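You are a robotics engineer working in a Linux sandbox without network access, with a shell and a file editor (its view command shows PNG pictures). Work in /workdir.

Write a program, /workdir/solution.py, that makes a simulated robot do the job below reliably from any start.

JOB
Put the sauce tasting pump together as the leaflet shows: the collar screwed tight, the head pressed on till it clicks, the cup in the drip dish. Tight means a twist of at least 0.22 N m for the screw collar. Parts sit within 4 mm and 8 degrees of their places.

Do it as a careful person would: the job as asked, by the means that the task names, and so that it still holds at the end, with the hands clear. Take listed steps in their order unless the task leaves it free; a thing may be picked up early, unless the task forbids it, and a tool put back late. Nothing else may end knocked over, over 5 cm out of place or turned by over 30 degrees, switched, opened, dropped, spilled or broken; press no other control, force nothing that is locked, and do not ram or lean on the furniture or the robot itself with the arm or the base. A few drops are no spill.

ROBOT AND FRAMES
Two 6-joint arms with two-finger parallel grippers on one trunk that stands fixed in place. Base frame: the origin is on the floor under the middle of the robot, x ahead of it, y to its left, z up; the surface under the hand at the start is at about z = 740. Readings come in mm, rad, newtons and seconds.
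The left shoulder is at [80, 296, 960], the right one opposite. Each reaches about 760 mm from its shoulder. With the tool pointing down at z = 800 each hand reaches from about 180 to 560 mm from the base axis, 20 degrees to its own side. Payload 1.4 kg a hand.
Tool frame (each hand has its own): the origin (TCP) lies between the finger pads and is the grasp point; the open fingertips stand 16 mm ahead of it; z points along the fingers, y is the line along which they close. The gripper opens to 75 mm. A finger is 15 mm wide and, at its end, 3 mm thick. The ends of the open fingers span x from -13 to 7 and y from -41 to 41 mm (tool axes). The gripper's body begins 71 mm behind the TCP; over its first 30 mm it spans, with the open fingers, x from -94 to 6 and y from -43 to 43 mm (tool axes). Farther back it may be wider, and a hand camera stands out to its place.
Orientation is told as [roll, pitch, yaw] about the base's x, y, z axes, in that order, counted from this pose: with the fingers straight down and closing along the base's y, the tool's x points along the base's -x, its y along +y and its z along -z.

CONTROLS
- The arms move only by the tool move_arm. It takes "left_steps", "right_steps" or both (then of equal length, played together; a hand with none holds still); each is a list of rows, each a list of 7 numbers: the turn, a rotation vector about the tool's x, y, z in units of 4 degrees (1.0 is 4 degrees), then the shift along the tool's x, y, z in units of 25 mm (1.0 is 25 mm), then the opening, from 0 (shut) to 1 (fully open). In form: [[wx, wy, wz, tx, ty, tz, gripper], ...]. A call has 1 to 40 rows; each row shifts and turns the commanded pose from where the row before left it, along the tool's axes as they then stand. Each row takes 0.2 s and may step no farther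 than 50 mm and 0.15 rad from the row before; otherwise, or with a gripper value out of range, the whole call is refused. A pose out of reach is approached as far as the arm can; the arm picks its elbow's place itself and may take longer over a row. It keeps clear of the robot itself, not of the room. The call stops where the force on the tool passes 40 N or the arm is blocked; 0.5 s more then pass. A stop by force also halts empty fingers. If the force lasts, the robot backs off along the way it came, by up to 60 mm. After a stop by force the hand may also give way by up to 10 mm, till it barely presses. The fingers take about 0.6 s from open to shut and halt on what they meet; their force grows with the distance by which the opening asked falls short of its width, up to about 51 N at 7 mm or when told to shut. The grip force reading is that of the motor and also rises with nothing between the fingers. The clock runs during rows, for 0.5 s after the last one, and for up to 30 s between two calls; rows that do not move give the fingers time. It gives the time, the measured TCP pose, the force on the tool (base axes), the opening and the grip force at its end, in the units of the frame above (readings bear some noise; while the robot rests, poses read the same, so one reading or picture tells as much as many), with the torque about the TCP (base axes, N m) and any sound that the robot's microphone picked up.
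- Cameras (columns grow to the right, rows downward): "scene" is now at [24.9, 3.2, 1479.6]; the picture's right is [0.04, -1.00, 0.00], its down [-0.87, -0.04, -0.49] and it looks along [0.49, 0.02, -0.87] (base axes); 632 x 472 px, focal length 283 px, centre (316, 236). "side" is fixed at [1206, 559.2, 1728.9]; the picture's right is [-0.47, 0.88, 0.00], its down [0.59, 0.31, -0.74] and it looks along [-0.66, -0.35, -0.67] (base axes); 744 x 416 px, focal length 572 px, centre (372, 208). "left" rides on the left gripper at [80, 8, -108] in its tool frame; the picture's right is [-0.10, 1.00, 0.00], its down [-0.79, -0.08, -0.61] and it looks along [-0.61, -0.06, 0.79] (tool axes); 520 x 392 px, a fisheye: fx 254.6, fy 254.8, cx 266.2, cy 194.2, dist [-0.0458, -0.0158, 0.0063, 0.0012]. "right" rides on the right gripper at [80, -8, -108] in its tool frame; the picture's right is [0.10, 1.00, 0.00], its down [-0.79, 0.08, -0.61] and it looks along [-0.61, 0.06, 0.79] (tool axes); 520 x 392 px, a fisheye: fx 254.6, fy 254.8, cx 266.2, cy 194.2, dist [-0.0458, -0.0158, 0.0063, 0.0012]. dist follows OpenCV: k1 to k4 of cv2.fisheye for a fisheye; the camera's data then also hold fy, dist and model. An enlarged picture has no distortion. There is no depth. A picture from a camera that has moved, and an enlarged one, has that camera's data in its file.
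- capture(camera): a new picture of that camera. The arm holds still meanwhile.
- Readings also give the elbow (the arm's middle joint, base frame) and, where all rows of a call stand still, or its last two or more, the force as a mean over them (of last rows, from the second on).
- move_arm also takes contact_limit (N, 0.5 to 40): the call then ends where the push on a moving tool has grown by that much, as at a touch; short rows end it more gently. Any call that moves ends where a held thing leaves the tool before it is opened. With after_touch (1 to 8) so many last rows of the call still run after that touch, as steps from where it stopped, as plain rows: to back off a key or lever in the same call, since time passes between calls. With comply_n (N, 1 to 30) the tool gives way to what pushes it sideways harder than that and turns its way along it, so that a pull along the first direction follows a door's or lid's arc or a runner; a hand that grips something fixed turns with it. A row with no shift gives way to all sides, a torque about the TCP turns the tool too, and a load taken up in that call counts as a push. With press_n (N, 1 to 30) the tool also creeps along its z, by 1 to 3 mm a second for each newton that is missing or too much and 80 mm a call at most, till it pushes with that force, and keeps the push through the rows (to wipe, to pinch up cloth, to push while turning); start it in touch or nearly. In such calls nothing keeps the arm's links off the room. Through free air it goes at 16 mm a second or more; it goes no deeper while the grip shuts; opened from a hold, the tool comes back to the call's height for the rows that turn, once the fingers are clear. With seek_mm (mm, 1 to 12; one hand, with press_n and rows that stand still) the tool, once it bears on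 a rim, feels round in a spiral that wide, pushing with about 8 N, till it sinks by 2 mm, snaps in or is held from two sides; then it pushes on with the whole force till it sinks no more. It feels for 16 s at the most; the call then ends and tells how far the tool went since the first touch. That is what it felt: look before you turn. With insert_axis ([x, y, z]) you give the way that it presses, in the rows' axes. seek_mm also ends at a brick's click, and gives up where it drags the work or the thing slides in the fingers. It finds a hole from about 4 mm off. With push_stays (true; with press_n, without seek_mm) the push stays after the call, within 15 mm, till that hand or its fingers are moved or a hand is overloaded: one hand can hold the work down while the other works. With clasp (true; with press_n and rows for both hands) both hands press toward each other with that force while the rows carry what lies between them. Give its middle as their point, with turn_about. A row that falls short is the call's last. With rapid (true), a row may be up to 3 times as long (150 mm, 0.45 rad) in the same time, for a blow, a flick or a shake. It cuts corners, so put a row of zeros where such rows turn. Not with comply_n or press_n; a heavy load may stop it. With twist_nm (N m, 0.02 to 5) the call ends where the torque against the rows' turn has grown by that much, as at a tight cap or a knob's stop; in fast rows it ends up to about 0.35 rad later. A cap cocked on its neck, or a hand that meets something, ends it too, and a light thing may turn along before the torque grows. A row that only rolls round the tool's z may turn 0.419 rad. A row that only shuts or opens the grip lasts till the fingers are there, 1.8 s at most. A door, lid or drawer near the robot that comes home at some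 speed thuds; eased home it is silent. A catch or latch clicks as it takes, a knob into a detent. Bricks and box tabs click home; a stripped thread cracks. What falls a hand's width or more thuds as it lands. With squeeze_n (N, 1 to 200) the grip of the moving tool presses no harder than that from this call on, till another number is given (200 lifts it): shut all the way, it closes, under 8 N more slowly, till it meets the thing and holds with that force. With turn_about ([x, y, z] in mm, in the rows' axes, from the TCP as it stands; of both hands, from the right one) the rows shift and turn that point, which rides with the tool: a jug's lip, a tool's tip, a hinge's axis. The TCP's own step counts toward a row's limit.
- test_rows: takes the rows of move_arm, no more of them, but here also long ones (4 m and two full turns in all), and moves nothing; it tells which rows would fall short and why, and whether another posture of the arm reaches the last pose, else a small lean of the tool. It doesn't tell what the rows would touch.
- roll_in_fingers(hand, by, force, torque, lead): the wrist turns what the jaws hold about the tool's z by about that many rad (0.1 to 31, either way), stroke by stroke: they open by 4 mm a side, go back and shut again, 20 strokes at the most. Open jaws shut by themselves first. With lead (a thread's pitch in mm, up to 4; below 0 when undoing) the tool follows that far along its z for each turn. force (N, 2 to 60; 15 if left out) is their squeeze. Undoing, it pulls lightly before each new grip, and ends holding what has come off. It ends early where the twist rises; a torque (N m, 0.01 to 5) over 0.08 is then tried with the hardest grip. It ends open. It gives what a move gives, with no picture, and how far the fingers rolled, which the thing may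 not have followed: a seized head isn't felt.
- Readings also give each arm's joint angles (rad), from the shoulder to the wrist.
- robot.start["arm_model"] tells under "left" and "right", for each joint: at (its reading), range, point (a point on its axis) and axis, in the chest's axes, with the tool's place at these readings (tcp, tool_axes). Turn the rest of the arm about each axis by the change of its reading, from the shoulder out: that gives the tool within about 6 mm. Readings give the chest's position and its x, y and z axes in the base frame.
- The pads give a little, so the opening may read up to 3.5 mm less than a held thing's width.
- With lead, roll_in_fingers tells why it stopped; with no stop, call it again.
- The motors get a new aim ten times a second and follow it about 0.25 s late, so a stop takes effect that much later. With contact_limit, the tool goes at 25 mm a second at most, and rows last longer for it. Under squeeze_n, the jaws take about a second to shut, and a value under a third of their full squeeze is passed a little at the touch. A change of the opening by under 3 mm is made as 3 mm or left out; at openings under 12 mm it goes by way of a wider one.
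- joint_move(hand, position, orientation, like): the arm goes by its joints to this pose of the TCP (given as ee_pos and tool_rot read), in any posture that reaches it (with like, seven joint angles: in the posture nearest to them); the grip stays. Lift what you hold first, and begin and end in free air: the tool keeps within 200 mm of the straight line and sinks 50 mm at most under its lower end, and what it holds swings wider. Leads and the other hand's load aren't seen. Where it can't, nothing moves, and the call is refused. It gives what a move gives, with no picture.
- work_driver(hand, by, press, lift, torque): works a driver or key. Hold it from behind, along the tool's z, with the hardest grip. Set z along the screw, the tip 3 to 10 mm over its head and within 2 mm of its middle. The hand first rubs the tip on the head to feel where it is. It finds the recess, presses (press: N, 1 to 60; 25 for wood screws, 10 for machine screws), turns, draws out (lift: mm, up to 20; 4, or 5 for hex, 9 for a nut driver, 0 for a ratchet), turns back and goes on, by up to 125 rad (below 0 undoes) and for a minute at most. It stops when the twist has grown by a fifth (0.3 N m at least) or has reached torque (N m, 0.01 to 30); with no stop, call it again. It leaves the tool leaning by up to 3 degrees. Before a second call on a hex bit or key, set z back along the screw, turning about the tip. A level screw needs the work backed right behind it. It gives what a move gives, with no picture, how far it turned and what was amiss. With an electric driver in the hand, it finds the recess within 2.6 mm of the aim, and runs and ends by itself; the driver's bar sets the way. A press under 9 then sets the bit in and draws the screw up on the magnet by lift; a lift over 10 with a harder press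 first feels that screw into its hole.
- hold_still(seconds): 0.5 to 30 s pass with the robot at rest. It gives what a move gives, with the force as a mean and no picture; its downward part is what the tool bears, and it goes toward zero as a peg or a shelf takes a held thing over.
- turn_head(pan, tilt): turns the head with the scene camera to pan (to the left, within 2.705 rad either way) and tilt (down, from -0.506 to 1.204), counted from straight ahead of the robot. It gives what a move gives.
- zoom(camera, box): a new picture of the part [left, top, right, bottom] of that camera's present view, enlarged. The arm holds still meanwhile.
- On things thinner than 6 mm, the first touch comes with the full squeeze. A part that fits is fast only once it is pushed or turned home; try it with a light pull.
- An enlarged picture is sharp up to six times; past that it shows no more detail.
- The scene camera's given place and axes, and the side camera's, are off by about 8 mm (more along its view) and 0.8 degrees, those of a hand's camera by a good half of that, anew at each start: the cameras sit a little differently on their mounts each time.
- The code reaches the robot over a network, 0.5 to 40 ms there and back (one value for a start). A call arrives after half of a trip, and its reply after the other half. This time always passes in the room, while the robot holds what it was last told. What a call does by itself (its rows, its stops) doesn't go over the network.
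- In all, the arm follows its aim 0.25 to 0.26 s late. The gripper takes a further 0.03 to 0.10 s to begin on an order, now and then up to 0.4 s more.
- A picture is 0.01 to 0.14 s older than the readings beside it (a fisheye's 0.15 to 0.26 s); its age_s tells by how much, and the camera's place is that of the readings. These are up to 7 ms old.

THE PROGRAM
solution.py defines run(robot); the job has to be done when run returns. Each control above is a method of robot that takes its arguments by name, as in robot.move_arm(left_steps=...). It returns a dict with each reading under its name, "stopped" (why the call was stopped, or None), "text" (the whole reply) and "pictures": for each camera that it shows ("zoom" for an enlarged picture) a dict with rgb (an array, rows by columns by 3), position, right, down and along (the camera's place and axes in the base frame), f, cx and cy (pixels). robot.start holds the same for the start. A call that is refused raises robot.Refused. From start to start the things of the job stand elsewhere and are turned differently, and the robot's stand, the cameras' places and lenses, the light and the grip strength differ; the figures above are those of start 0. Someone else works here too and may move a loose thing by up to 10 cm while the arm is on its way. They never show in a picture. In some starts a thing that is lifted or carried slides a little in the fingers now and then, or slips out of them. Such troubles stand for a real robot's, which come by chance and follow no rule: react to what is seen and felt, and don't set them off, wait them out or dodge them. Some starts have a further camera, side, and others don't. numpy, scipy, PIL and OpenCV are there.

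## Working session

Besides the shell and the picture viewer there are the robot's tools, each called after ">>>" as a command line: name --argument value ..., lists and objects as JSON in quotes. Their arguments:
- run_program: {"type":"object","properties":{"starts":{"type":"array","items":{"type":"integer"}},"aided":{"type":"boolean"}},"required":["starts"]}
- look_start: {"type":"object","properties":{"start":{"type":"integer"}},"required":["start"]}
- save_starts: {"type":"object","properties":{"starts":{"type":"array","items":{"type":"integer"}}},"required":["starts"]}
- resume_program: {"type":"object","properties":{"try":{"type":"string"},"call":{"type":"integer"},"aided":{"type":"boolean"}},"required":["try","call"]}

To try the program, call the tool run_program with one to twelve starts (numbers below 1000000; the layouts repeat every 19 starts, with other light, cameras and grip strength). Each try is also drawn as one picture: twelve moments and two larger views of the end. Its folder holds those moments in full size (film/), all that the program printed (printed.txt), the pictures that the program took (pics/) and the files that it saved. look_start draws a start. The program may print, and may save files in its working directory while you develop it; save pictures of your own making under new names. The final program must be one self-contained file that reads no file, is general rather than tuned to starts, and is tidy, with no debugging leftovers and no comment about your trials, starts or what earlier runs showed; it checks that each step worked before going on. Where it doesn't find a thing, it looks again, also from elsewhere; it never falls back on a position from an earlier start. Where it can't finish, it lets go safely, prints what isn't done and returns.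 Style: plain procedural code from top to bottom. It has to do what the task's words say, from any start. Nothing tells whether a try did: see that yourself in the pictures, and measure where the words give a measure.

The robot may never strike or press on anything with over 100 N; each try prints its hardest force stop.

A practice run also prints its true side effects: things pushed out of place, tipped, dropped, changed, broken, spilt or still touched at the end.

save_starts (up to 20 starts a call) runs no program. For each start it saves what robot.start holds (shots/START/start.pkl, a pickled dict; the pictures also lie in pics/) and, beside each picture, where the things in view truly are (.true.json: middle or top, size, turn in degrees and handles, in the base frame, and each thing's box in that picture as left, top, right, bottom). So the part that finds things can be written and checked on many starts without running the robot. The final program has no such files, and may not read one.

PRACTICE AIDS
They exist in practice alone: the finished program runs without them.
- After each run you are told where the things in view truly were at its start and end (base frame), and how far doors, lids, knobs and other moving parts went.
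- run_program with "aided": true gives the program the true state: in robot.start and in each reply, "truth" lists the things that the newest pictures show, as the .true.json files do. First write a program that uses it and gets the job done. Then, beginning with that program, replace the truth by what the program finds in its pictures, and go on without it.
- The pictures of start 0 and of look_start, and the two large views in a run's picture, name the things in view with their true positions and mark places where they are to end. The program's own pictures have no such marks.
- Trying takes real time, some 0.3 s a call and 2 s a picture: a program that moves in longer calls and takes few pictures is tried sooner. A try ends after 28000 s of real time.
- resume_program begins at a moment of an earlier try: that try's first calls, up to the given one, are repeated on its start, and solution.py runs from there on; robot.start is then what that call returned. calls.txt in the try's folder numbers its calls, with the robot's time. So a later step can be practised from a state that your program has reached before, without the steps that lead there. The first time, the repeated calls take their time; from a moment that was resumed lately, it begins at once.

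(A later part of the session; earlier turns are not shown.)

```bash
cd /workdir; cat src/h_find.py
```

```text
# ---------------------------------------------------------------- finding things

# How a thing can rest, the usual ways first: its direction that points up, and the height of its middle.
RESTS = {
    "leaflet": [(0, 0, 1, 132)], "stand": [(0, 0, 1, 15)], "board": [(0, 0, 1, 8)],
    "head": [(0, 0, 1, 16), (-0.09, 0.95, 0.3, 12.3), (-0.09, -0.95, 0.3, 12.3), (0, 0, -1, 16)],
    "piston": [(0, 0, 1, 33), (1, 0, -0.09, 8.3)],
    "dish": [(0, 0, 1, 8), (0, 0, -1, 8)],
    "collar": [(0, 0, 1, 14), (0, 0, -1, 15), (1, 0, -0.73, 21.8)],
    "jar": [(0, 0, 1, 52), (1, 0, 0, 28), (0, 0, -1, 53)],
    "barrel": [(1, 0, 0.16, 13.5), (0, 0, -1, 56)],
    "cup": [(0, 0, 1, 18), (1, 0, 0.19, 18.7), (0, 0, -1, 18)],
    "spring": [(0, 0, 1, 18), (1, 0, 0, 9)],
    "ball": [(0, 0, 1, 6)],
}
# Ways of standing on an edge from which a part that was upside down tips over into a handier rest.
TIPPING = {"head": [(0, 1, -0.2, 21.3), (0, -1, -0.2, 21.3)], "cup": [(1, 0, -0.3, 26.4)], "collar": [(1, 0, 0.8, 28.8)],
           "dish": [(0, 1, 0.7, 25.1), (1, 0, 0.7, 28.1)]}
COLOURS = {"head": "red", "piston": "blue", "board": "green", "dish": "dark", "collar": "dark", "barrel": "pale",
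           "cup": "pale"}


def rest_poses(name, rest, step):
    """Poses of a thing that rests in this way over the base's origin, turned by steps of so many degrees."""
    T = shift(z=TABLE + rest[3]) @ inv(axes(MIDDLES[name], [1, 0, 0.01], rest[:3]))
    period = SEATS[name].turn if name in SEATS and abs(rest[2]) == 1 else 360
    return spin("z", np.arange(0, period if period > 15 else 1, step) * DEG) @ T


def rest_with(name, up, raised=0):
    """The rest of a part that has this direction up and touches the ground, or something so much higher."""
    balls = part_balls(name, shift(*-np.array(MIDDLES[name])))
    return *up, raised + (balls[:, 3] - balls[:, :3] @ up).max()


def any_rests(name):
    """Ways a part may lie on or against other things, some 18 degrees apart."""
    period = SEATS[name].turn
    return [rest_with(name, spot(spin("z", turn * DEG) @ spin("y", lean), z=1), 6) for lean in np.linspace(0, np.pi, 11)
            for turn in np.linspace(0, period, max(round(period * np.sin(lean) / 18), 1), endpoint=False)]


def colour_mask(view, name):
    """The pixels whose colour suits a thing."""
    masks = colour_masks(view)
    if name in COLOURS:
        return masks[COLOURS[name]]
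    return cv2.blur((masks["pale"] | masks["green"]).astype(np.float32), (41, 41)) > 0.3


def unexplained(view, skip=()):
    """The pixels that show neither the robot nor a known thing, though things may lie on flat and on skipped ones."""
    mask, boxes = np.ones(view.size[::-1], np.uint8), obstacles(skip, room=[])
    for hand in SIDE:
        centres, radii = arm_balls(hand, joints_now(hand), riding_balls(hand))
        boxes += [(shift(*centre), np.full(3, radius), radius) for centre, radius in zip(centres, radii)]
    for T, half, corner in boxes:
        points = carry(T, np.vstack([ring(z, *half[:2], corner, 0, 0)[::4] for z in (-half[2], half[2])]))
        depth = (points - spot(view.T)) @ view.T[:3, 2] - 20
        front, back = points[depth > 0, None], points[depth <= 0]
        cuts = front + (back - front) * (depth[depth > 0, None] / (depth[depth > 0, None] - depth[depth <= 0]))[..., None]
        if len(front) and hull_distance(T, half, corner, spot(view.T)) > 10:
            outline = cv2.convexHull(project(view, np.vstack([front[:, 0], *cuts])).astype(np.int32))
            cv2.polylines(mask, [outline], True, 0, 7)
            if half[2] > 6 or half[:2].min() < 60:
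                cv2.fillConvexPoly(mask, outline, 0)
    return mask


def ground_height(points):
    """How high the board or the stand's plate lifts what lies at these places."""
    height = 0 * points[..., 0]
    for name in {"board", "stand"} & set(state.known):
        T, half, _ = HULLS[name][0]
        height += 2 * half[2] * (np.abs(carry(inv(pose_of(name) @ T), points)[..., :2]) < half[:2] + 3).all(-1)
    return height


def ground_points(view, pixels, height):
    """Where the rays through these pixels are so high over the table."""
    rays = np.column_stack([(pixels - view.middle) / view.f, np.ones(len(pixels))]) @ view.T[:3, :3].T
    return spot(view.T) + rays * ((TABLE + height - view.T[2, 3]) / np.minimum(rays[:, 2], -0.05))[:, None]


def edge_scores(view, layers, name, T, offsets):
    """How well a thing at T matches the edge layers after each of these shifts."""
    central = shift(*offsets.mean(0)) @ T
    points, tangents = contour(SHAPES[name], spot(inv(central) @ view.T), size_of(name) / 6)
    chosen = np.unique(np.linspace(0, len(points) - 1, 70).astype(int))
    bins = direction_bins(pixels_and_normals(view, central, points[chosen], tangents[chosen])[1])
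    moves, score = (offsets @ view.T[:3, :3]).astype(np.float32), 0
    for point, k in zip(carry(inv(view.T) @ T, points[chosen]).astype(np.float32), bins):
        u, v = (((point[i] + moves[:, i]) * view.f / (point[2] + moves[:, 2]) + view.middle[i] + 0.5)
                .astype(int).clip(0, view.size[i] - 1) for i in (0, 1))
        score += layers[k, v, u]
    return score / len(bins)


def guesses(view, name, about=None):
    """For each way a thing may rest and be turned, the pose at which it matches the unexplained edges best.

    About a given point it may lie askew on anything, so there only the very edges of known things are left out.
    """
    askew = about is not None
    beneath = [other for other in standing_things() if askew and other != "leaflet"]
    free = unexplained(view, beneath)
    layers = view.layers * free
    for other in beneath:
        pixels, normals = pixels_and_normals(view, pose_of(other), *visible_edges(view, other, pose_of(other), 3)[:2])
        for (u, v), k in zip(pixels.astype(int), direction_bins(normals)):
            layers[np.arange(k - 2, k + 3) % BINS, v - 3:v + 5, u - 3:u + 5] = 0
    size = size_of(name) * view.f / norm(ground_points(view, view.size[None] / 2, 0) - spot(view.T))
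    layers = np.array([cv2.dilate(layer, np.ones((max(int(size / 18 * askew), 1) * 2 + 1,) * 2)) for layer in layers])
    busy = cv2.blur((layers.max(0) > 0.6).astype(np.float32), (int(1.5 * size),) * 2) > 0.08
    likely = cv2.dilate(colour_mask(view, name) * free, np.ones((7, 7))) & busy
    stride = 3 + askew
    pixels, out = stride * np.argwhere(likely[::stride, ::stride])[:, ::-1], []
    for rest in any_rests(name) if askew else RESTS[name]:
        middles = ground_points(view, pixels, rest[3] + ground_height(ground_points(view, pixels, rest[3] + 4)))
        if askew:
            middles = middles[norm((middles - about)[:, :2], axis=1) < 175]
        elif name in SEATS:
            middles = middles[(np.abs(carry(inv(pose_of("stand")), middles)[:, :2] - [25, -70]) < [265, 570]).all(1)]
        for T in rest_poses(name, rest, 18 if askew else 400 / size) if len(middles) else ():
            if name not in ("leaflet", "stand") or T[0, 0] > 0.7:
                offsets = middles - spot(T, *MIDDLES[name])
                u, v = project(view, middles).astype(int).clip(0, view.size - 1).T
                score = edge_scores(view, layers, name, T, offsets) - clutter(view, name, shift(*middles.mean(0)))[v, u]
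                out.append(Record(score=score.max(), view=view, rest=rest, T=shift(*offsets[score.argmax()]) @ T))
    return out


def rest_allowance(name, T, across):
    """How far off a thing at rest may be; near the board it may lie partly on it."""
    uneven = name in SEATS and np.ptp(ground_height(spot(T, *MIDDLES[name]) + (size_of(name) + 9) * RADIAL)) > 0
    lean = 5 if uneven and name in ("barrel", "head") else 0.3 if abs(T[2, 2]) > 0.999 else 2
    turn = min(400 / size_of(name), 5)
    return spread(lean, turn, across, 4 if uneven else 0.4, T[:3, :3] @ MIDDLES[name])


def colour_share(view, name, T):
    u, v = project(view, part_balls(name, T)[:, :3]).astype(int).clip(0, view.size - 1).T
    return colour_mask(view, name)[v, u].mean()


def merit(view, name, fit):
    """A fit's quality, less if little of the thing shows or its colour is wrong."""
    return fit.quality * min(fit.share + 0.3, 1) * min(colour_share(view, name, fit.T) + 0.4, 1)


def locate(name, views):
    """Looks for a thing all over these views, makes sure of it in a close-up and adds it to what is known."""
    fits, tested = [], []
    for view in views:
        view.T = camera_now(view.camera)
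        place_blockers(view)
    ranked = sorted((g for view in views for g in guesses(view, name)), key=lambda g: -g.score)
    for guess in [g for rest in RESTS[name] for g in [g for g in ranked if g.rest == rest][:5]]:
        range_doubt = along((0.006 if "stand" in state.known else 0.025) * (spot(guess.T) - spot(guess.view.T)))
        guess.doubt = rest_allowance(name, guess.T, 3) + spread(0.7, 0, 0, 2) + range_doubt
        fit = sight(guess.view, name, guess.T, guess.doubt)
        guess.merit = merit(guess.view, name, fit)
        if guess.merit > good_fit(name) + 0.08:
            fits.append(guess)
    for guess in sorted(fits, key=lambda g: 0.13 * (g.rest != RESTS[name][0]) - g.merit
                        + 0.25 * state.mistaken.count((name, g.rest))):
        if all(norm(spot(guess.T) - place) > 10 for place in tested):
            tested.append(spot(guess.T))
            assume(name, guess.T, rest_allowance(name, guess.T, 10))
            note("located", name, guess.merit, guess.view.camera, middle_of(name), guess.T[2, :3])
            view = photograph(guess.view.camera, middle_of(name), size_of(name) + 20)
            if recognise(view, name, strict=0.08, search=guess.doubt + spread(0.5, 0.5, 2, 1)):
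                state.finder[name], state.rest[name] = guess.view.camera, guess.rest
                return
            forget(name)


def askew_poses(view, name, about):
    """The few poses, of all that a part can have about a point, that fit a view best."""
    place_blockers(view)
    ranked, fits = sorted(guesses(view, name, about), key=lambda g: -g.score), []
    while ranked and len(fits) < 30:
        T = ranked[0].T
        ranked = [g for g in ranked if norm(motion_between(T, g.T) * [60, 60, 60, 1, 1, 1]) > 28]
        doubt = spread(7, 7, 3, 3, T[:3, :3] @ MIDDLES[name]) + along(12 * unit(spot(T) - spot(view.T)))
        fits.append(sight(view, name, T, doubt))
    poses = [fit.T for fit in sorted(fits, key=lambda fit: -merit(view, name, fit))[:6]]
    return poses + [T @ shift(z=2 * MIDDLES[name][2]) @ spin("x", np.pi) for T in poses[:2]]


def agreement(views, name, T, first):
    """How well the views agree on a part that the first one shows at T, and the pose that they make of it."""
    out, depth = Record(T=T, total=0, explained=0), 16
    for view in sorted(views, key=lambda view: view is first):
        doubt = spread(3, 3, 2.5, 2.5, T[:3, :3] @ MIDDLES[name]) + along(depth * unit(spot(T) - spot(first.T)))
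        fit = sight(view, name, out.T, doubt)
        gain = fit.quality * min(colour_share(view, name, fit.T) + 0.6, 1) - good_fit(name) - 0.05
        out.total += gain * min(fit.share / 0.5, 1)
        out.explained += gain * fit.length
        if gain > 0 and fit.share > 0.3:
            out.T, depth = fit.T, 2
    return out


def search_round(name, point):
    """Looks for a part in any pose at all about a point, from the head and from both hands."""
    views, poses = [], []
    for camera in ("scene", *SIDE):
        with suppress(NoWay):
            if camera in SIDE:
                look_from(camera, point, [(0.3, -0.7 * SIDE[camera], -1)], 270, 50)
            views.append(look_about(camera, point))
            poses += [(T, views[-1]) for T in askew_poses(views[-1], name, point)]
    best = max((agreement(views, name, *pose) for pose in [*poses, (seat_of(name), views[0])]), key=lambda a: a.explained)
    note("search round", name, best.total, len(views), spot(best.T, *MIDDLES[name]), best.T[2, :3])
    if best.total > 0.3:
        assume(name, best.T, spread(4, 4, 4, 4, best.T[:3, :3] @ MIDDLES[name]))
        state.finder[name] = state.rest[name] = None
        for view in views[1:]:
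            recognise(view, name)
    park()
    if name in state.known:
        recognise(photograph("scene", middle_of(name), size_of(name) + 20), name)
    return name in state.known


def missing_parts():
    return [name for name in RESTS if name in SEATS and name not in state.known]


def table_spots():
    return [spot(pose_of("stand"), x, y) for x in (-160, 60) for y in (-130, 130, -400, 400)]


def search_from_head():
    if missing_parts():
        views = [photograph("scene", point, 150) for point in table_spots()]
        for name in missing_parts():
            locate(name, views)


def search_from_hands(wanted):
    """The hands' cameras go over the table till all parts are found, and more closely for the one wanted now."""
    for distance, slant in ((300, -0.3), (260, 0.4)):
        for point in table_spots():
            hand = "left" if point[1] > pose_of("stand")[1, 3] else "right"
            if wanted in missing_parts() or (missing_parts() and slant < 0):
                with suppress(NoWay):
                    look_from(hand, point, [(slant, 0, -1)], distance, 50)
                    view = photograph(hand, point, 0.55 * distance)
                    for name in missing_parts():
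                        locate(name, [view])
                    travel(hand, PARKED)


def maybe_askew(name):
    """Whether a part has fallen, or has been sought in vain as if it lay flat."""
    return name != "ball" and (name in state.fallen or state.tries > 2)


def check_table(wanted):
    """Looks whether the loose parts still lie where they were, and finds those that do not."""
    park()
    views = [photograph("scene", spot(pose_of("stand"), -30, y), 230) for y in (-250, 250)]
    for name in SEATS:
        if name in state.known and name not in state.fitted and state.finder[name] == "scene":
            view, allowance = views[int(middle_of(name)[1] > pose_of("stand")[1, 3])], nudge_allowance(name, 1.5)
            if not recognise(view, name, allowance, strict=0.12):
                if recognise(photograph("scene", middle_of(name), size_of(name) + 20), name, allowance) is False:
                    note("gone", name)
                    forget(name)
    was_over_seat = over_seat(wanted)
    if maybe_askew(wanted):
        forget(wanted)
        for point in state.last_seen.get(wanted, []) + table_spots() * (state.tries % 4 == 3):
            if search_round(wanted, point):
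                break
    search_from_head()
    search_from_hands(wanted)
    if wanted not in state.known:
        if not was_over_seat:
            raise Trouble(f"the {wanted} is nowhere to be seen")
        assume(wanted, seat_of(wanted), spread(3, 3, 3, 5))


def turn_head(pan, tilt):
    command("turn_head", pan=pan, tilt=tilt)
    picture = state.robot.capture(camera="scene")["pictures"]["scene"]
    T = axes(picture["position"], picture["right"], picture["along"])
    assume("scene", T, spread(0.6, 0.6, 5, 5) + along(18 * T[:3, 2]))
    if "stand" in state.known:
        recognise(photograph("scene", middle_of("stand"), 160), "stand")


def survey():
    """Finds the stand, the leaflet, the board and the parts, and learns the errors of both arms."""
    park()
    for pan, tilt in ((0, 1.05), (0.3, 0.95), (-0.3, 1.15)):
        turn_head(pan, tilt)
        for name, point in (("stand", (420, 0, TABLE)), ("leaflet", (600, 220, 870)), ("board", (370, 240, TABLE))):
            for radius in (270, 400):
                if name not in state.known:
                    locate(name, [photograph("scene", np.array(point), radius)])
        if {"stand", "leaflet", "board"} <= set(state.known):
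            break
    if "stand" not in state.known:
        raise Trouble("the stand is nowhere to be seen")
    if pan:
        turn_head(0, 1.05)
    search_from_head()
    for hand in SIDE:
        calibrate(hand)
```

```bash
cd /workdir; cat src/h_plan.py src/j_screw.py src/k_job.py
```

```text
# ---------------------------------------------------------------- choosing how to hold a part

def seat(on, at, entry, turn=15, fall=0.0, sink=5.0, slack=3.5, lean=4.0):
    """Where a part belongs on another.

    The part first meets anything entry mm over the place where it is let go, and drops by fall from there. It is
    lowered till it bears, by up to sink mm too far. It fits again after a turn by so many degrees, and counts as
    seated within slack mm of its height and lean degrees.
    """
    return Record(on=on, at=at, entry=entry, turn=turn, fall=fall, sink=sink, slack=slack, lean=lean * DEG)


SEATS = {
    "jar": seat("stand", shift(z=12), 28, turn=90, slack=4),
    "barrel": seat("jar", shift(z=7.1), 98),
    "ball": seat("barrel", shift(z=58.4), 0, fall=62.6, sink=0, slack=15, lean=90),
    "spring": seat("barrel", shift(z=57.4), 17, fall=37.6, sink=0, slack=12, lean=20),
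    "piston": seat("barrel", shift(z=93), 19, slack=5, lean=9),
    "collar": seat("jar", shift(z=102.7), 65),
    "head": seat("piston", shift(z=53.5), 14, turn=360, lean=6),
    "dish": seat("stand", shift(-73.4, 0, 9.5) @ spin("z", 90 * DEG), 5, turn=180, sink=2, slack=2.2, lean=3),
    "cup": seat("dish", shift(z=3.2), 13, sink=1),
}
# What the cameras go by while a part is set down, if not just by the thing that it goes onto; the plainest first.
LANDMARKS = {"barrel": ("stand", "jar"), "collar": ("piston", "barrel", "jar"), "head": ("collar", "piston"),
             "cup": ("stand", "dish")}
HOVER, LIFT, RELEASE, STROKE = 16.0, 70.0, 9.0, 25.0
HOPELESS = 2.5


def grip(width, heights, pad, squeeze, azimuths=range(360), slide=0.0, walls=(0,), give=5, tilt=180, room=20, cost=0.0):
    """A way to hold a part where it is this wide; it reads up to give mm less under the squeeze.

    The pads' point (x, z) goes to a height on its axis or on a wall so far off it, and may slide along flat sides.
    """
    return Record(width=width, heights=heights, pad=(pad[0], 0, pad[1]), squeeze=squeeze, azimuths=list(azimuths),
                  slide=slide, walls=walls, least=max(width - give, 0.6), tilt=tilt, opening=min(width + room, 75),
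                  cost=cost, grasps=None)


ALONG_SPOUT = [*range(78, 102), *range(258, 282)]
GRIPS = {
    "jar": [grip(56, (62, 74), (-3, 4), 30, range(0, 360, 90)), grip(42.5, (96, 99), (-2, 6), 30, room=24, cost=0.3)],
    "barrel": [grip(27, (109, 111.5), (-1, 10), 30, room=17), grip(26.2, (66, 80), (-1, 9), 30, room=17),
               grip(8, (30, 40), (0, 11.5), 30, cost=0.5)],
    "ball": [grip(12, (0, 0), (0, 12.2), 10, tilt=40, room=16),
             grip(12, (0, 0), (0.3, 12.5), 10, slide=3, tilt=50, room=10, cost=0.4)],
    "spring": [grip(18, (30, 32), (-2, 8), 10, room=18), grip(18, (27, 31), (0, 11), 10, room=18, cost=0.2)],
    "piston": [grip(11, (50, 58), (-2, 7), 25), grip(11, (32, 45), (0, 12), 25, cost=0.2)],
    "collar": [grip(51.4, (11, 13), (-3, 8), 30)],
    "head": [grip(38, (28, 28), (-2, 8), 40), grip(38, (29, 31), (0, 11.5), 40, ALONG_SPOUT, room=14, cost=0.5),
             grip(21, (2, 6), (0, 10.5), 30, ALONG_SPOUT, room=16, cost=0.8)],
    "dish": [grip(52, (13, 15), (-0.5, 11.5), 15, (0, 180), 17), grip(60, (13, 15), (-0.5, 11.5), 15, (90, 270), 14),
             grip(2, (12, 13), (-0.5, 11.5), 15, (0, 180), 12, (-24.7, 24.7), cost=0.15),
             grip(2, (12, 13), (-0.5, 11.5), 15, (90, 270), 9, (-28.7, 28.7), cost=0.15)],
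    "cup": [grip(44, (32, 35), (-2, 7), 4, give=12), grip(37, (6, 10), (-1, 8), 4, give=12, cost=0.8)],
}


def seat_of(name):
    """A part's pose when it is fitted; the head's spout points to the dish."""
    T = pose_of(SEATS[name].on) @ SEATS[name].at
    return axes(spot(T), -pose_of("stand")[:3, 0], UP) if name == "head" else T


def turned_copies(name, T):
    """The poses of a part that serve as well as T."""
    copies = T @ spin("z", np.arange(0, 360, SEATS[name].turn) * DEG)
    leans = (0, -0.4, 0.4) if name == "ball" else (0,)
    return np.vstack([copies @ spin("x", a) @ spin("y", b) for a in leans for b in leans])


def release_poses(name):
    return turned_copies(name, shift(z=SEATS[name].fall) @ seat_of(name))


def grasps_of(name, hold, count=8000):
    """Tool poses in a part's frame at which the fingers touch it with their pads only."""
    if hold.grasps is None:
        slides, tilts = rng.uniform(-1, 1, (2, count))
        grasps = (shift(z=rng.uniform(*hold.heights, count)) @ spin("z", rng.choice(hold.azimuths, count) * DEG)
                  @ shift(slides * hold.slide, rng.choice(hold.walls, count)) @ spin("y", tilts * hold.tilt * DEG)
                  @ DOWN @ inv(shift(*hold.pad)))
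        balls = hand_balls(hold.width + 6)
        hold.grasps = grasps[distance_to(HULLS[name], carry(grasps, balls[:, :3]), balls[:, 3], 5.0) > 2.3]
    return hold.grasps


def awkwardness(hand, tools, rises, opening, boxes):
    """How near the arm comes to its stops or to touching anything on a vertical line over each tool pose.

    Zero is ideal, 1 is barely clear, and from HOPELESS on it will not do.
    """
    q, balls = solve_joints(hand, shift(z=np.array(rises))[:, None] @ tools), hand_balls(opening)
    balls[:, 3] += np.clip(-balls[:, 2] / 15, 0, 6)
    cost = np.exp((0.045 - joint_slack(hand, q).min(0)) / 0.08) + (tools[:, 2, 1] / 0.25) ** 2
    good = np.flatnonzero(cost < 1.4)
    good = good[np.argsort(cost[good] > 1, kind="stable")[:600]]
    total = np.full(len(tools), np.inf)
    total[good] = cost[good] + np.exp((0.5 - clearance(hand, q[:, good], balls, boxes, PARKED).min(0)) / 3)
    return total


def drawbacks(name, hand, start, grasps):
    """Counts against grasps whose camera sees the part end on or behind another, and those like one that failed."""
    eyes = spot(grasps @ CAMERA[hand]) - MIDDLES[name]
    cost = 0.5 * np.exp((unit(eyes)[:, 2] - 1) / 0.06)
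    lines = carry(start, MIDDLES[name] + eyes[:, None] * np.linspace(0.1, 0.7, 8)[:, None]) + np.outer(np.arange(8), 3 * UP)
    cost += 0.5 * (distance_to(obstacles([name, *state.fitted]), lines, np.zeros(8), 10.0) < 6)
    for failed_name, failed_hand, failed in state.failed:
        if (failed_name, failed_hand) == (name, hand):
            cost += 0.7 * (((start @ grasps)[:, :3, :3] * failed[:3, :3]).sum((1, 2)) > 2.6)
    return cost


def pick_costs(name, hand, hold, tools, boxes):
    return awkwardness(hand, tools, (5 * (name == "ball"), 12, 30, LIFT), hold.opening, boxes)


def picks(name, start):
    """For each hand and way of holding, the grasps by which a part can be taken from this pose, the easiest first."""
    out, boxes = [], obstacles(moved={name: start})
    for hold in GRIPS[name]:
        for hand in SIDE:
            grasps = grasps_of(name, hold)
            grasps = grasps[np.abs((start @ grasps)[:, 2, 1]) < 0.25]
            costs = pick_costs(name, hand, hold, start @ grasps, boxes)
            grasps, costs = grasps[costs < HOPELESS], costs[costs < HOPELESS]
            costs += hold.cost + drawbacks(name, hand, start, grasps)
            out.append((hand, hold, grasps[np.argsort(costs)], np.sort(costs)))
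    return out


def seating_costs(name, hand, hold, tools, entry, boxes):
    """The awkwardness of setting a part down; the head is pressed on, which takes a wrist that stands over it."""
    pressed = name == "head" and tools[0, 2, 3] > TABLE + 100
    cost = awkwardness(hand, tools, (-STROKE * pressed, entry / 2, entry + HOVER), hold.width + RELEASE, boxes)
    return cost + pressed * (norm((spot(tools @ inv(FLANGE)) - spot(tools))[:, :2], axis=1) / 130) ** 2


def best_carry(name, choices, goals, entry):
    """The easiest of these picks by which a part gets to one of these goals: a hand, a grasp and the goal; or None.

    Of grasps that are much alike, or differ only by a turn about a round part, only the easiest is tried.
    """
    best, least, boxes = None, np.inf, obstacles([name])
    for hand, hold, grasps, costs in choices:
        untried = (joint_slack(hand, solve_joints(hand, goals[:, None] @ grasps)) > 0.045).any(0)
        traits = grasps[:, 2 * (len(goals) > 4):3] * [25, 25, 25, 0.6]
        for k in np.flatnonzero(untried):
            if untried[k] and costs[k] < least:
                untried &= norm(traits - traits[k], axis=(1, 2)) > 1
                placing = seating_costs(name, hand, hold, goals @ grasps[k], entry, boxes)
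                if placing.min() < 1.5 and costs[k] + placing.min() < least:
                    least = costs[k] + placing.min()
                    best = Record(hand=hand, hold=hold, grasp=grasps[k], goal=goals[placing.argmin()], cost=least)
    return best


def free_places(name, rests, count=3000):
    """Poses in which a part rests in these ways on a free stretch of the table, the upright and the roomy ones first."""
    x, y, _ = carry(pose_of("stand"), rng.uniform([-170, -400, 0], [60, 430, 0], (count, 3))).T
    rests = np.array([rest_poses(name, rest, 360)[0] for rest in rests if rest[2] != -1])
    places = shift(x, y) @ spin("z", rng.uniform(0, 2 * np.pi, count)) @ rng.choice(rests, count)
    balls = part_balls(name, EYE)
    room = distance_to(obstacles([name]), carry(places, balls[:, :3]), balls[:, 3], 45.0)
    order = np.argsort(np.abs(x - 370) / 10 + rng.normal(0, 8, count) - room - 10 * places[:, 2, 2])
    return places[order[room[order] > 12]]


def plan_carry(name):
    """A carry straight to the part's seat, or else to a place on the table from which there is an easier one."""
    choices, entry = picks(name, pose_of(name)), SEATS[name].entry
    direct, detours = best_carry(name, choices, release_poses(name), entry), []
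    if direct and direct.cost < 1.4:
        return direct, True
    tipping = TIPPING.get(name, []) if pose_of(name)[2, 2] < -0.3 else []
    for place in free_places(name, RESTS[name][bool(tipping):] + tipping)[:500]:
        first = best_carry(name, choices, turned_copies(name, place), 15)
        if first:
            second = best_carry(name, picks(name, place), release_poses(name), entry)
            detours.append((first.cost + (second.cost if second else HOPELESS), first, bool(second)))
        if sum(leads_on for *_, leads_on in detours) > 3 or len(detours) > 40:
            break
    cost, first, _ = min(detours, key=lambda detour: detour[0], default=(np.inf, None, False))
    if direct and direct.cost < cost + 0.3:
        return direct, True
    if not first:
        state.mistaken.append((name, state.rest.get(name)))
        forget(name)
        raise Trouble(f"no hand can get at the {name}")
    return first, False


# ---------------------------------------------------------------- screwing the collar down

SCREWED_DOWN = 93.7
TIGHT = 0.42
WRIST_STIFFNESS = 0.17


def best_stroke():
    """A hand and its poses about the collar, a degree apart, for the longest easy clockwise stroke."""
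    best, collar = Record(score=-np.inf), shift(*spot(pose_of("collar")))
    for hand in SIDE:
        for tilt in np.arange(-45, 60, 7.5):
            grasps = spin("z", -np.arange(360) * DEG) @ shift(z=9) @ spin("y", tilt * DEG) @ DOWN @ shift(4, 0, -8)
            easy = awkwardness(hand, collar @ grasps[::5], (-4, 20), 72, obstacles()) < 0.8
            runs = [np.cumprod(np.roll(easy, -k)).sum() for k in range(len(easy))]
            length = min(5 * max(runs) - 5, 180)
            if length > 30 and length - 1.5 * abs(tilt) > best.score:
                grasps = np.roll(grasps, -5 * np.argmax(runs), 0)[:length + 1]
                best = Record(score=length - 1.5 * abs(tilt), hand=hand, grasps=grasps)
    if best.score == -np.inf:
        raise Trouble("no hand can turn the collar")
    return best.hand, best.grasps


def follow(hand, tools):
    play(hand, links(hand, as_read(hand, solve_joints(hand, tools)))[-1])


def twist(hand):
    """The clockwise twist on the tool in N m, by the torque reading and by the give of the wrist."""
    return np.array([state.reply[hand + "_wrist_torque"][2], -WRIST_STIFFNESS * lag(hand)[2] / DEG])


def thread_left():
    return spot(pose_of("collar"))[2] - seat_of("jar")[2, 3] - SCREWED_DOWN


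def turn_stroke(hand, tools, idle):
    """Turns the held collar through these poses. Returns True once the twist is TIGHT over that of idle turning."""
    done, step = 0, 5
    while done < len(tools) - 1:
        ahead = np.arange(done, min(done + step, len(tools) - 1), 6) + 6
        ahead = np.minimum(ahead, min(done + step, len(tools) - 1))
        follow(hand, tools[ahead])
        done, extra = ahead[-1], twist(hand) - np.median(idle, 0)
        TRACE.append(f"{done}:{extra[0]:.2f}/{extra[1]:.2f}")
        if extra.mean() > TIGHT and extra.min() > 0.8 * TIGHT:
            return True
        if state.width[hand] < 48.5:
            raise Trouble("the fingers slid off the collar")
        if extra.mean() < 0.12:
            idle.append(twist(hand))
        step = 2 if extra.mean() > 0.12 else 30 if thread_left() > 3 else 6
    return False


def screw_collar():
    """Turns the collar down stroke by stroke till it is tight."""
    hand, grasps = best_stroke()
    idle = [np.full(2, 0.08)]
    travel(OTHER[hand], PARKED)
    set_fingers(hand, 75)
    travel(hand, solve_joints(hand, shift(*spot(pose_of("collar"), z=20)) @ grasps[0]), 15)
    for _ in range(1600 // len(grasps)):
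        reach(hand, shift(*spot(pose_of("collar"))) @ grasps[0], 1.5)
        view = photograph(hand, spot(pose_of("collar")), 60)
        recognise(view, "jar", spread(0.2, 1, 0.5, 0.05))
        if not (recognise(view, "collar", spread(0.3, 0.1, 0.7, 1.2)) or recognise(view, "collar", spread(3, 0.1, 3, 3))):
            raise Trouble("the collar is not on the jar")
        tools = shift(*spot(pose_of("collar"))) @ grasps
        reach(hand, tools[0])
        set_fingers(hand, 0, 40)
        TRACE.clear()
        tight = turn_stroke(hand, shift(z=-3) @ tools, idle)
        note("left", thread_left(), " ".join(TRACE[-12:]))
        relax(hand)
        set_fingers(hand, 75)
        if tight:
            withdraw(hand, 50)
            for name in ("jar", "barrel", "piston", "collar"):
                loosen(name, nudge_allowance(name, 1.5))
            if not inspect("collar", "piston") or thread_left() > 3:
                raise Trouble("the collar binds before it is down")
            note("thread left", thread_left())
            return
        follow(hand, tools[::-6])
    raise Trouble("the collar does not get tight")


# ---------------------------------------------------------------- the job

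def recover():
    """After a mishap: takes the push out of the arms, lifts a part that is still held, and frees the empty hands."""
    for name, hand in list(state.held.items()):
        with suppress(Trouble):
            relax(hand)
            if name in state.fitted or (name == "head" and state.clicked):
                let_go(name)
            elif still_held(name):
                lift_clear(name)
            else:
                fell_on_seat = over_seat(name)
                forget(name)
                state.fallen.add(name)
                if fell_on_seat:
                    assume(name, seat_of(name), spread(3, 3, 3, 5))
    for hand in SIDE:
        if hand not in state.held.values():
            with suppress(Trouble):
                relax(hand)
                if state.squeezing[hand]:
                    loosen_grip(hand)
                if norm(joints_now(hand) - PARKED) > 0.2:
                    withdraw(hand, 50)


def insist(step, *arguments):
    """Carries out a step, and again after a mishap."""
    for tries_left in reversed(range(14 if step is install else 4)):
        try:
            return step(*arguments)
        except Trouble as trouble:
            note("TROUBLE", trouble)
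            recover()
            if not tries_left:
                raise


def put_aside(name):
    """Sets a held part down on a free stretch of the table, in its usual rest or else as it hangs."""
    for rest in (RESTS[name][0], rest_with(name, pose_of(name)[2, :3])):
        with suppress(NoWay):
            return set_down(name, np.vstack([turned_copies(name, place) for place in free_places(name, [rest])[:300]]))
    raise Trouble(f"the {name} cannot be put down")


def secure_ball():
    """Moves the ball to the open table if it lies so near the board's edge that a jolt would send it rolling."""
    if "ball" not in state.held:
        check_table("barrel")
        if "ball" not in state.known or middle_of("ball")[2] < TABLE + 10 or ground_height(middle_of("ball") + 11 * RADIAL).all():
            return
        plan = best_carry("ball", picks("ball", pose_of("ball")), free_places("ball", RESTS["ball"])[:100], 15)
        if not plan:
            return
        close_on("ball", plan)
        lift_clear("ball")
    put_aside("ball")


def install(name):
    """Gets a part from wherever it is into its seat, and sees that it sits there."""
    state.tries += 1
    if name in state.held and state.tries % 3 == 0:
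        put_aside(name)
    if not is_seated(name):
        if name not in state.held:
            fetch(name)
        fit_part(name)
        if not is_seated(name):
            raise Trouble(f"the {name} does not sit right")
    state.fitted.append(name)
    state.tries = 0
    if name in ("jar", "barrel", "dish", "cup"):
        settle_upright(name, seat_of(name)[2, 3])


def begin(robot):
    state.robot, state.lenses = robot, robot.start["pictures"]
    state.known, state.doubt = {}, np.zeros((SLOTS["leaflet"][-1] + 1,) * 2)
    state.joints, state.width, state.aim, state.grip = {}, {}, {}, {hand: 1.0 for hand in SIDE}
    state.rest, state.mistaken, state.last_seen, state.fallen = {}, [], {}, set()
    state.squeezing = {hand: False for hand in SIDE}
    state.held, state.finder, state.fitted, state.failed, state.clicked, state.tries = {}, {}, [], [], False, 0
    for hand in SIDE:
        assume(hand, ERROR_MEANS.copy(), np.diag(ERROR_SIZES ** 2))
    take_reply(robot.start)


STEPS = [("the look round", survey),
         ("the jar in the stand", install, "jar"),
         ("the ball kept from rolling", secure_ball),
         ("the barrel in the jar", install, "barrel"),
         ("the ball in the barrel", install, "ball"),
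         ("the spring in the barrel", install, "spring"),
         ("the piston in the barrel", install, "piston"),
         ("the barrel in the middle of the jar", straighten, "barrel"),
         ("the collar on the jar", install, "collar"),
         ("the collar screwed tight", screw_collar),
         ("the head clicked on", install, "head"),
         ("the head upright", straighten, "head"),
         ("the dish in its frame", install, "dish"),
         ("the cup in the dish", install, "cup"),
         ("the spout over the cup", straighten, "head"),
         ("the cup in the middle of the dish", straighten, "cup")]


def run(robot):
    begin(robot)
    for k, (label, step, *arguments) in enumerate(STEPS):
        try:
            insist(step, *arguments)
        except Exception as trouble:
            note("FAILED", traceback.format_exc())
            print(f"Not done: {label} ({trouble})")
            if step not in (straighten, secure_ball):
                print("Not begun:", "; ".join(later[0] for later in STEPS[k + 1:]) or "nothing")
                break
    for release in (put_aside, let_go):
        for name in list(state.held):
            with suppress(Trouble):
                release(name)
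    with suppress(Trouble):
        park()
```

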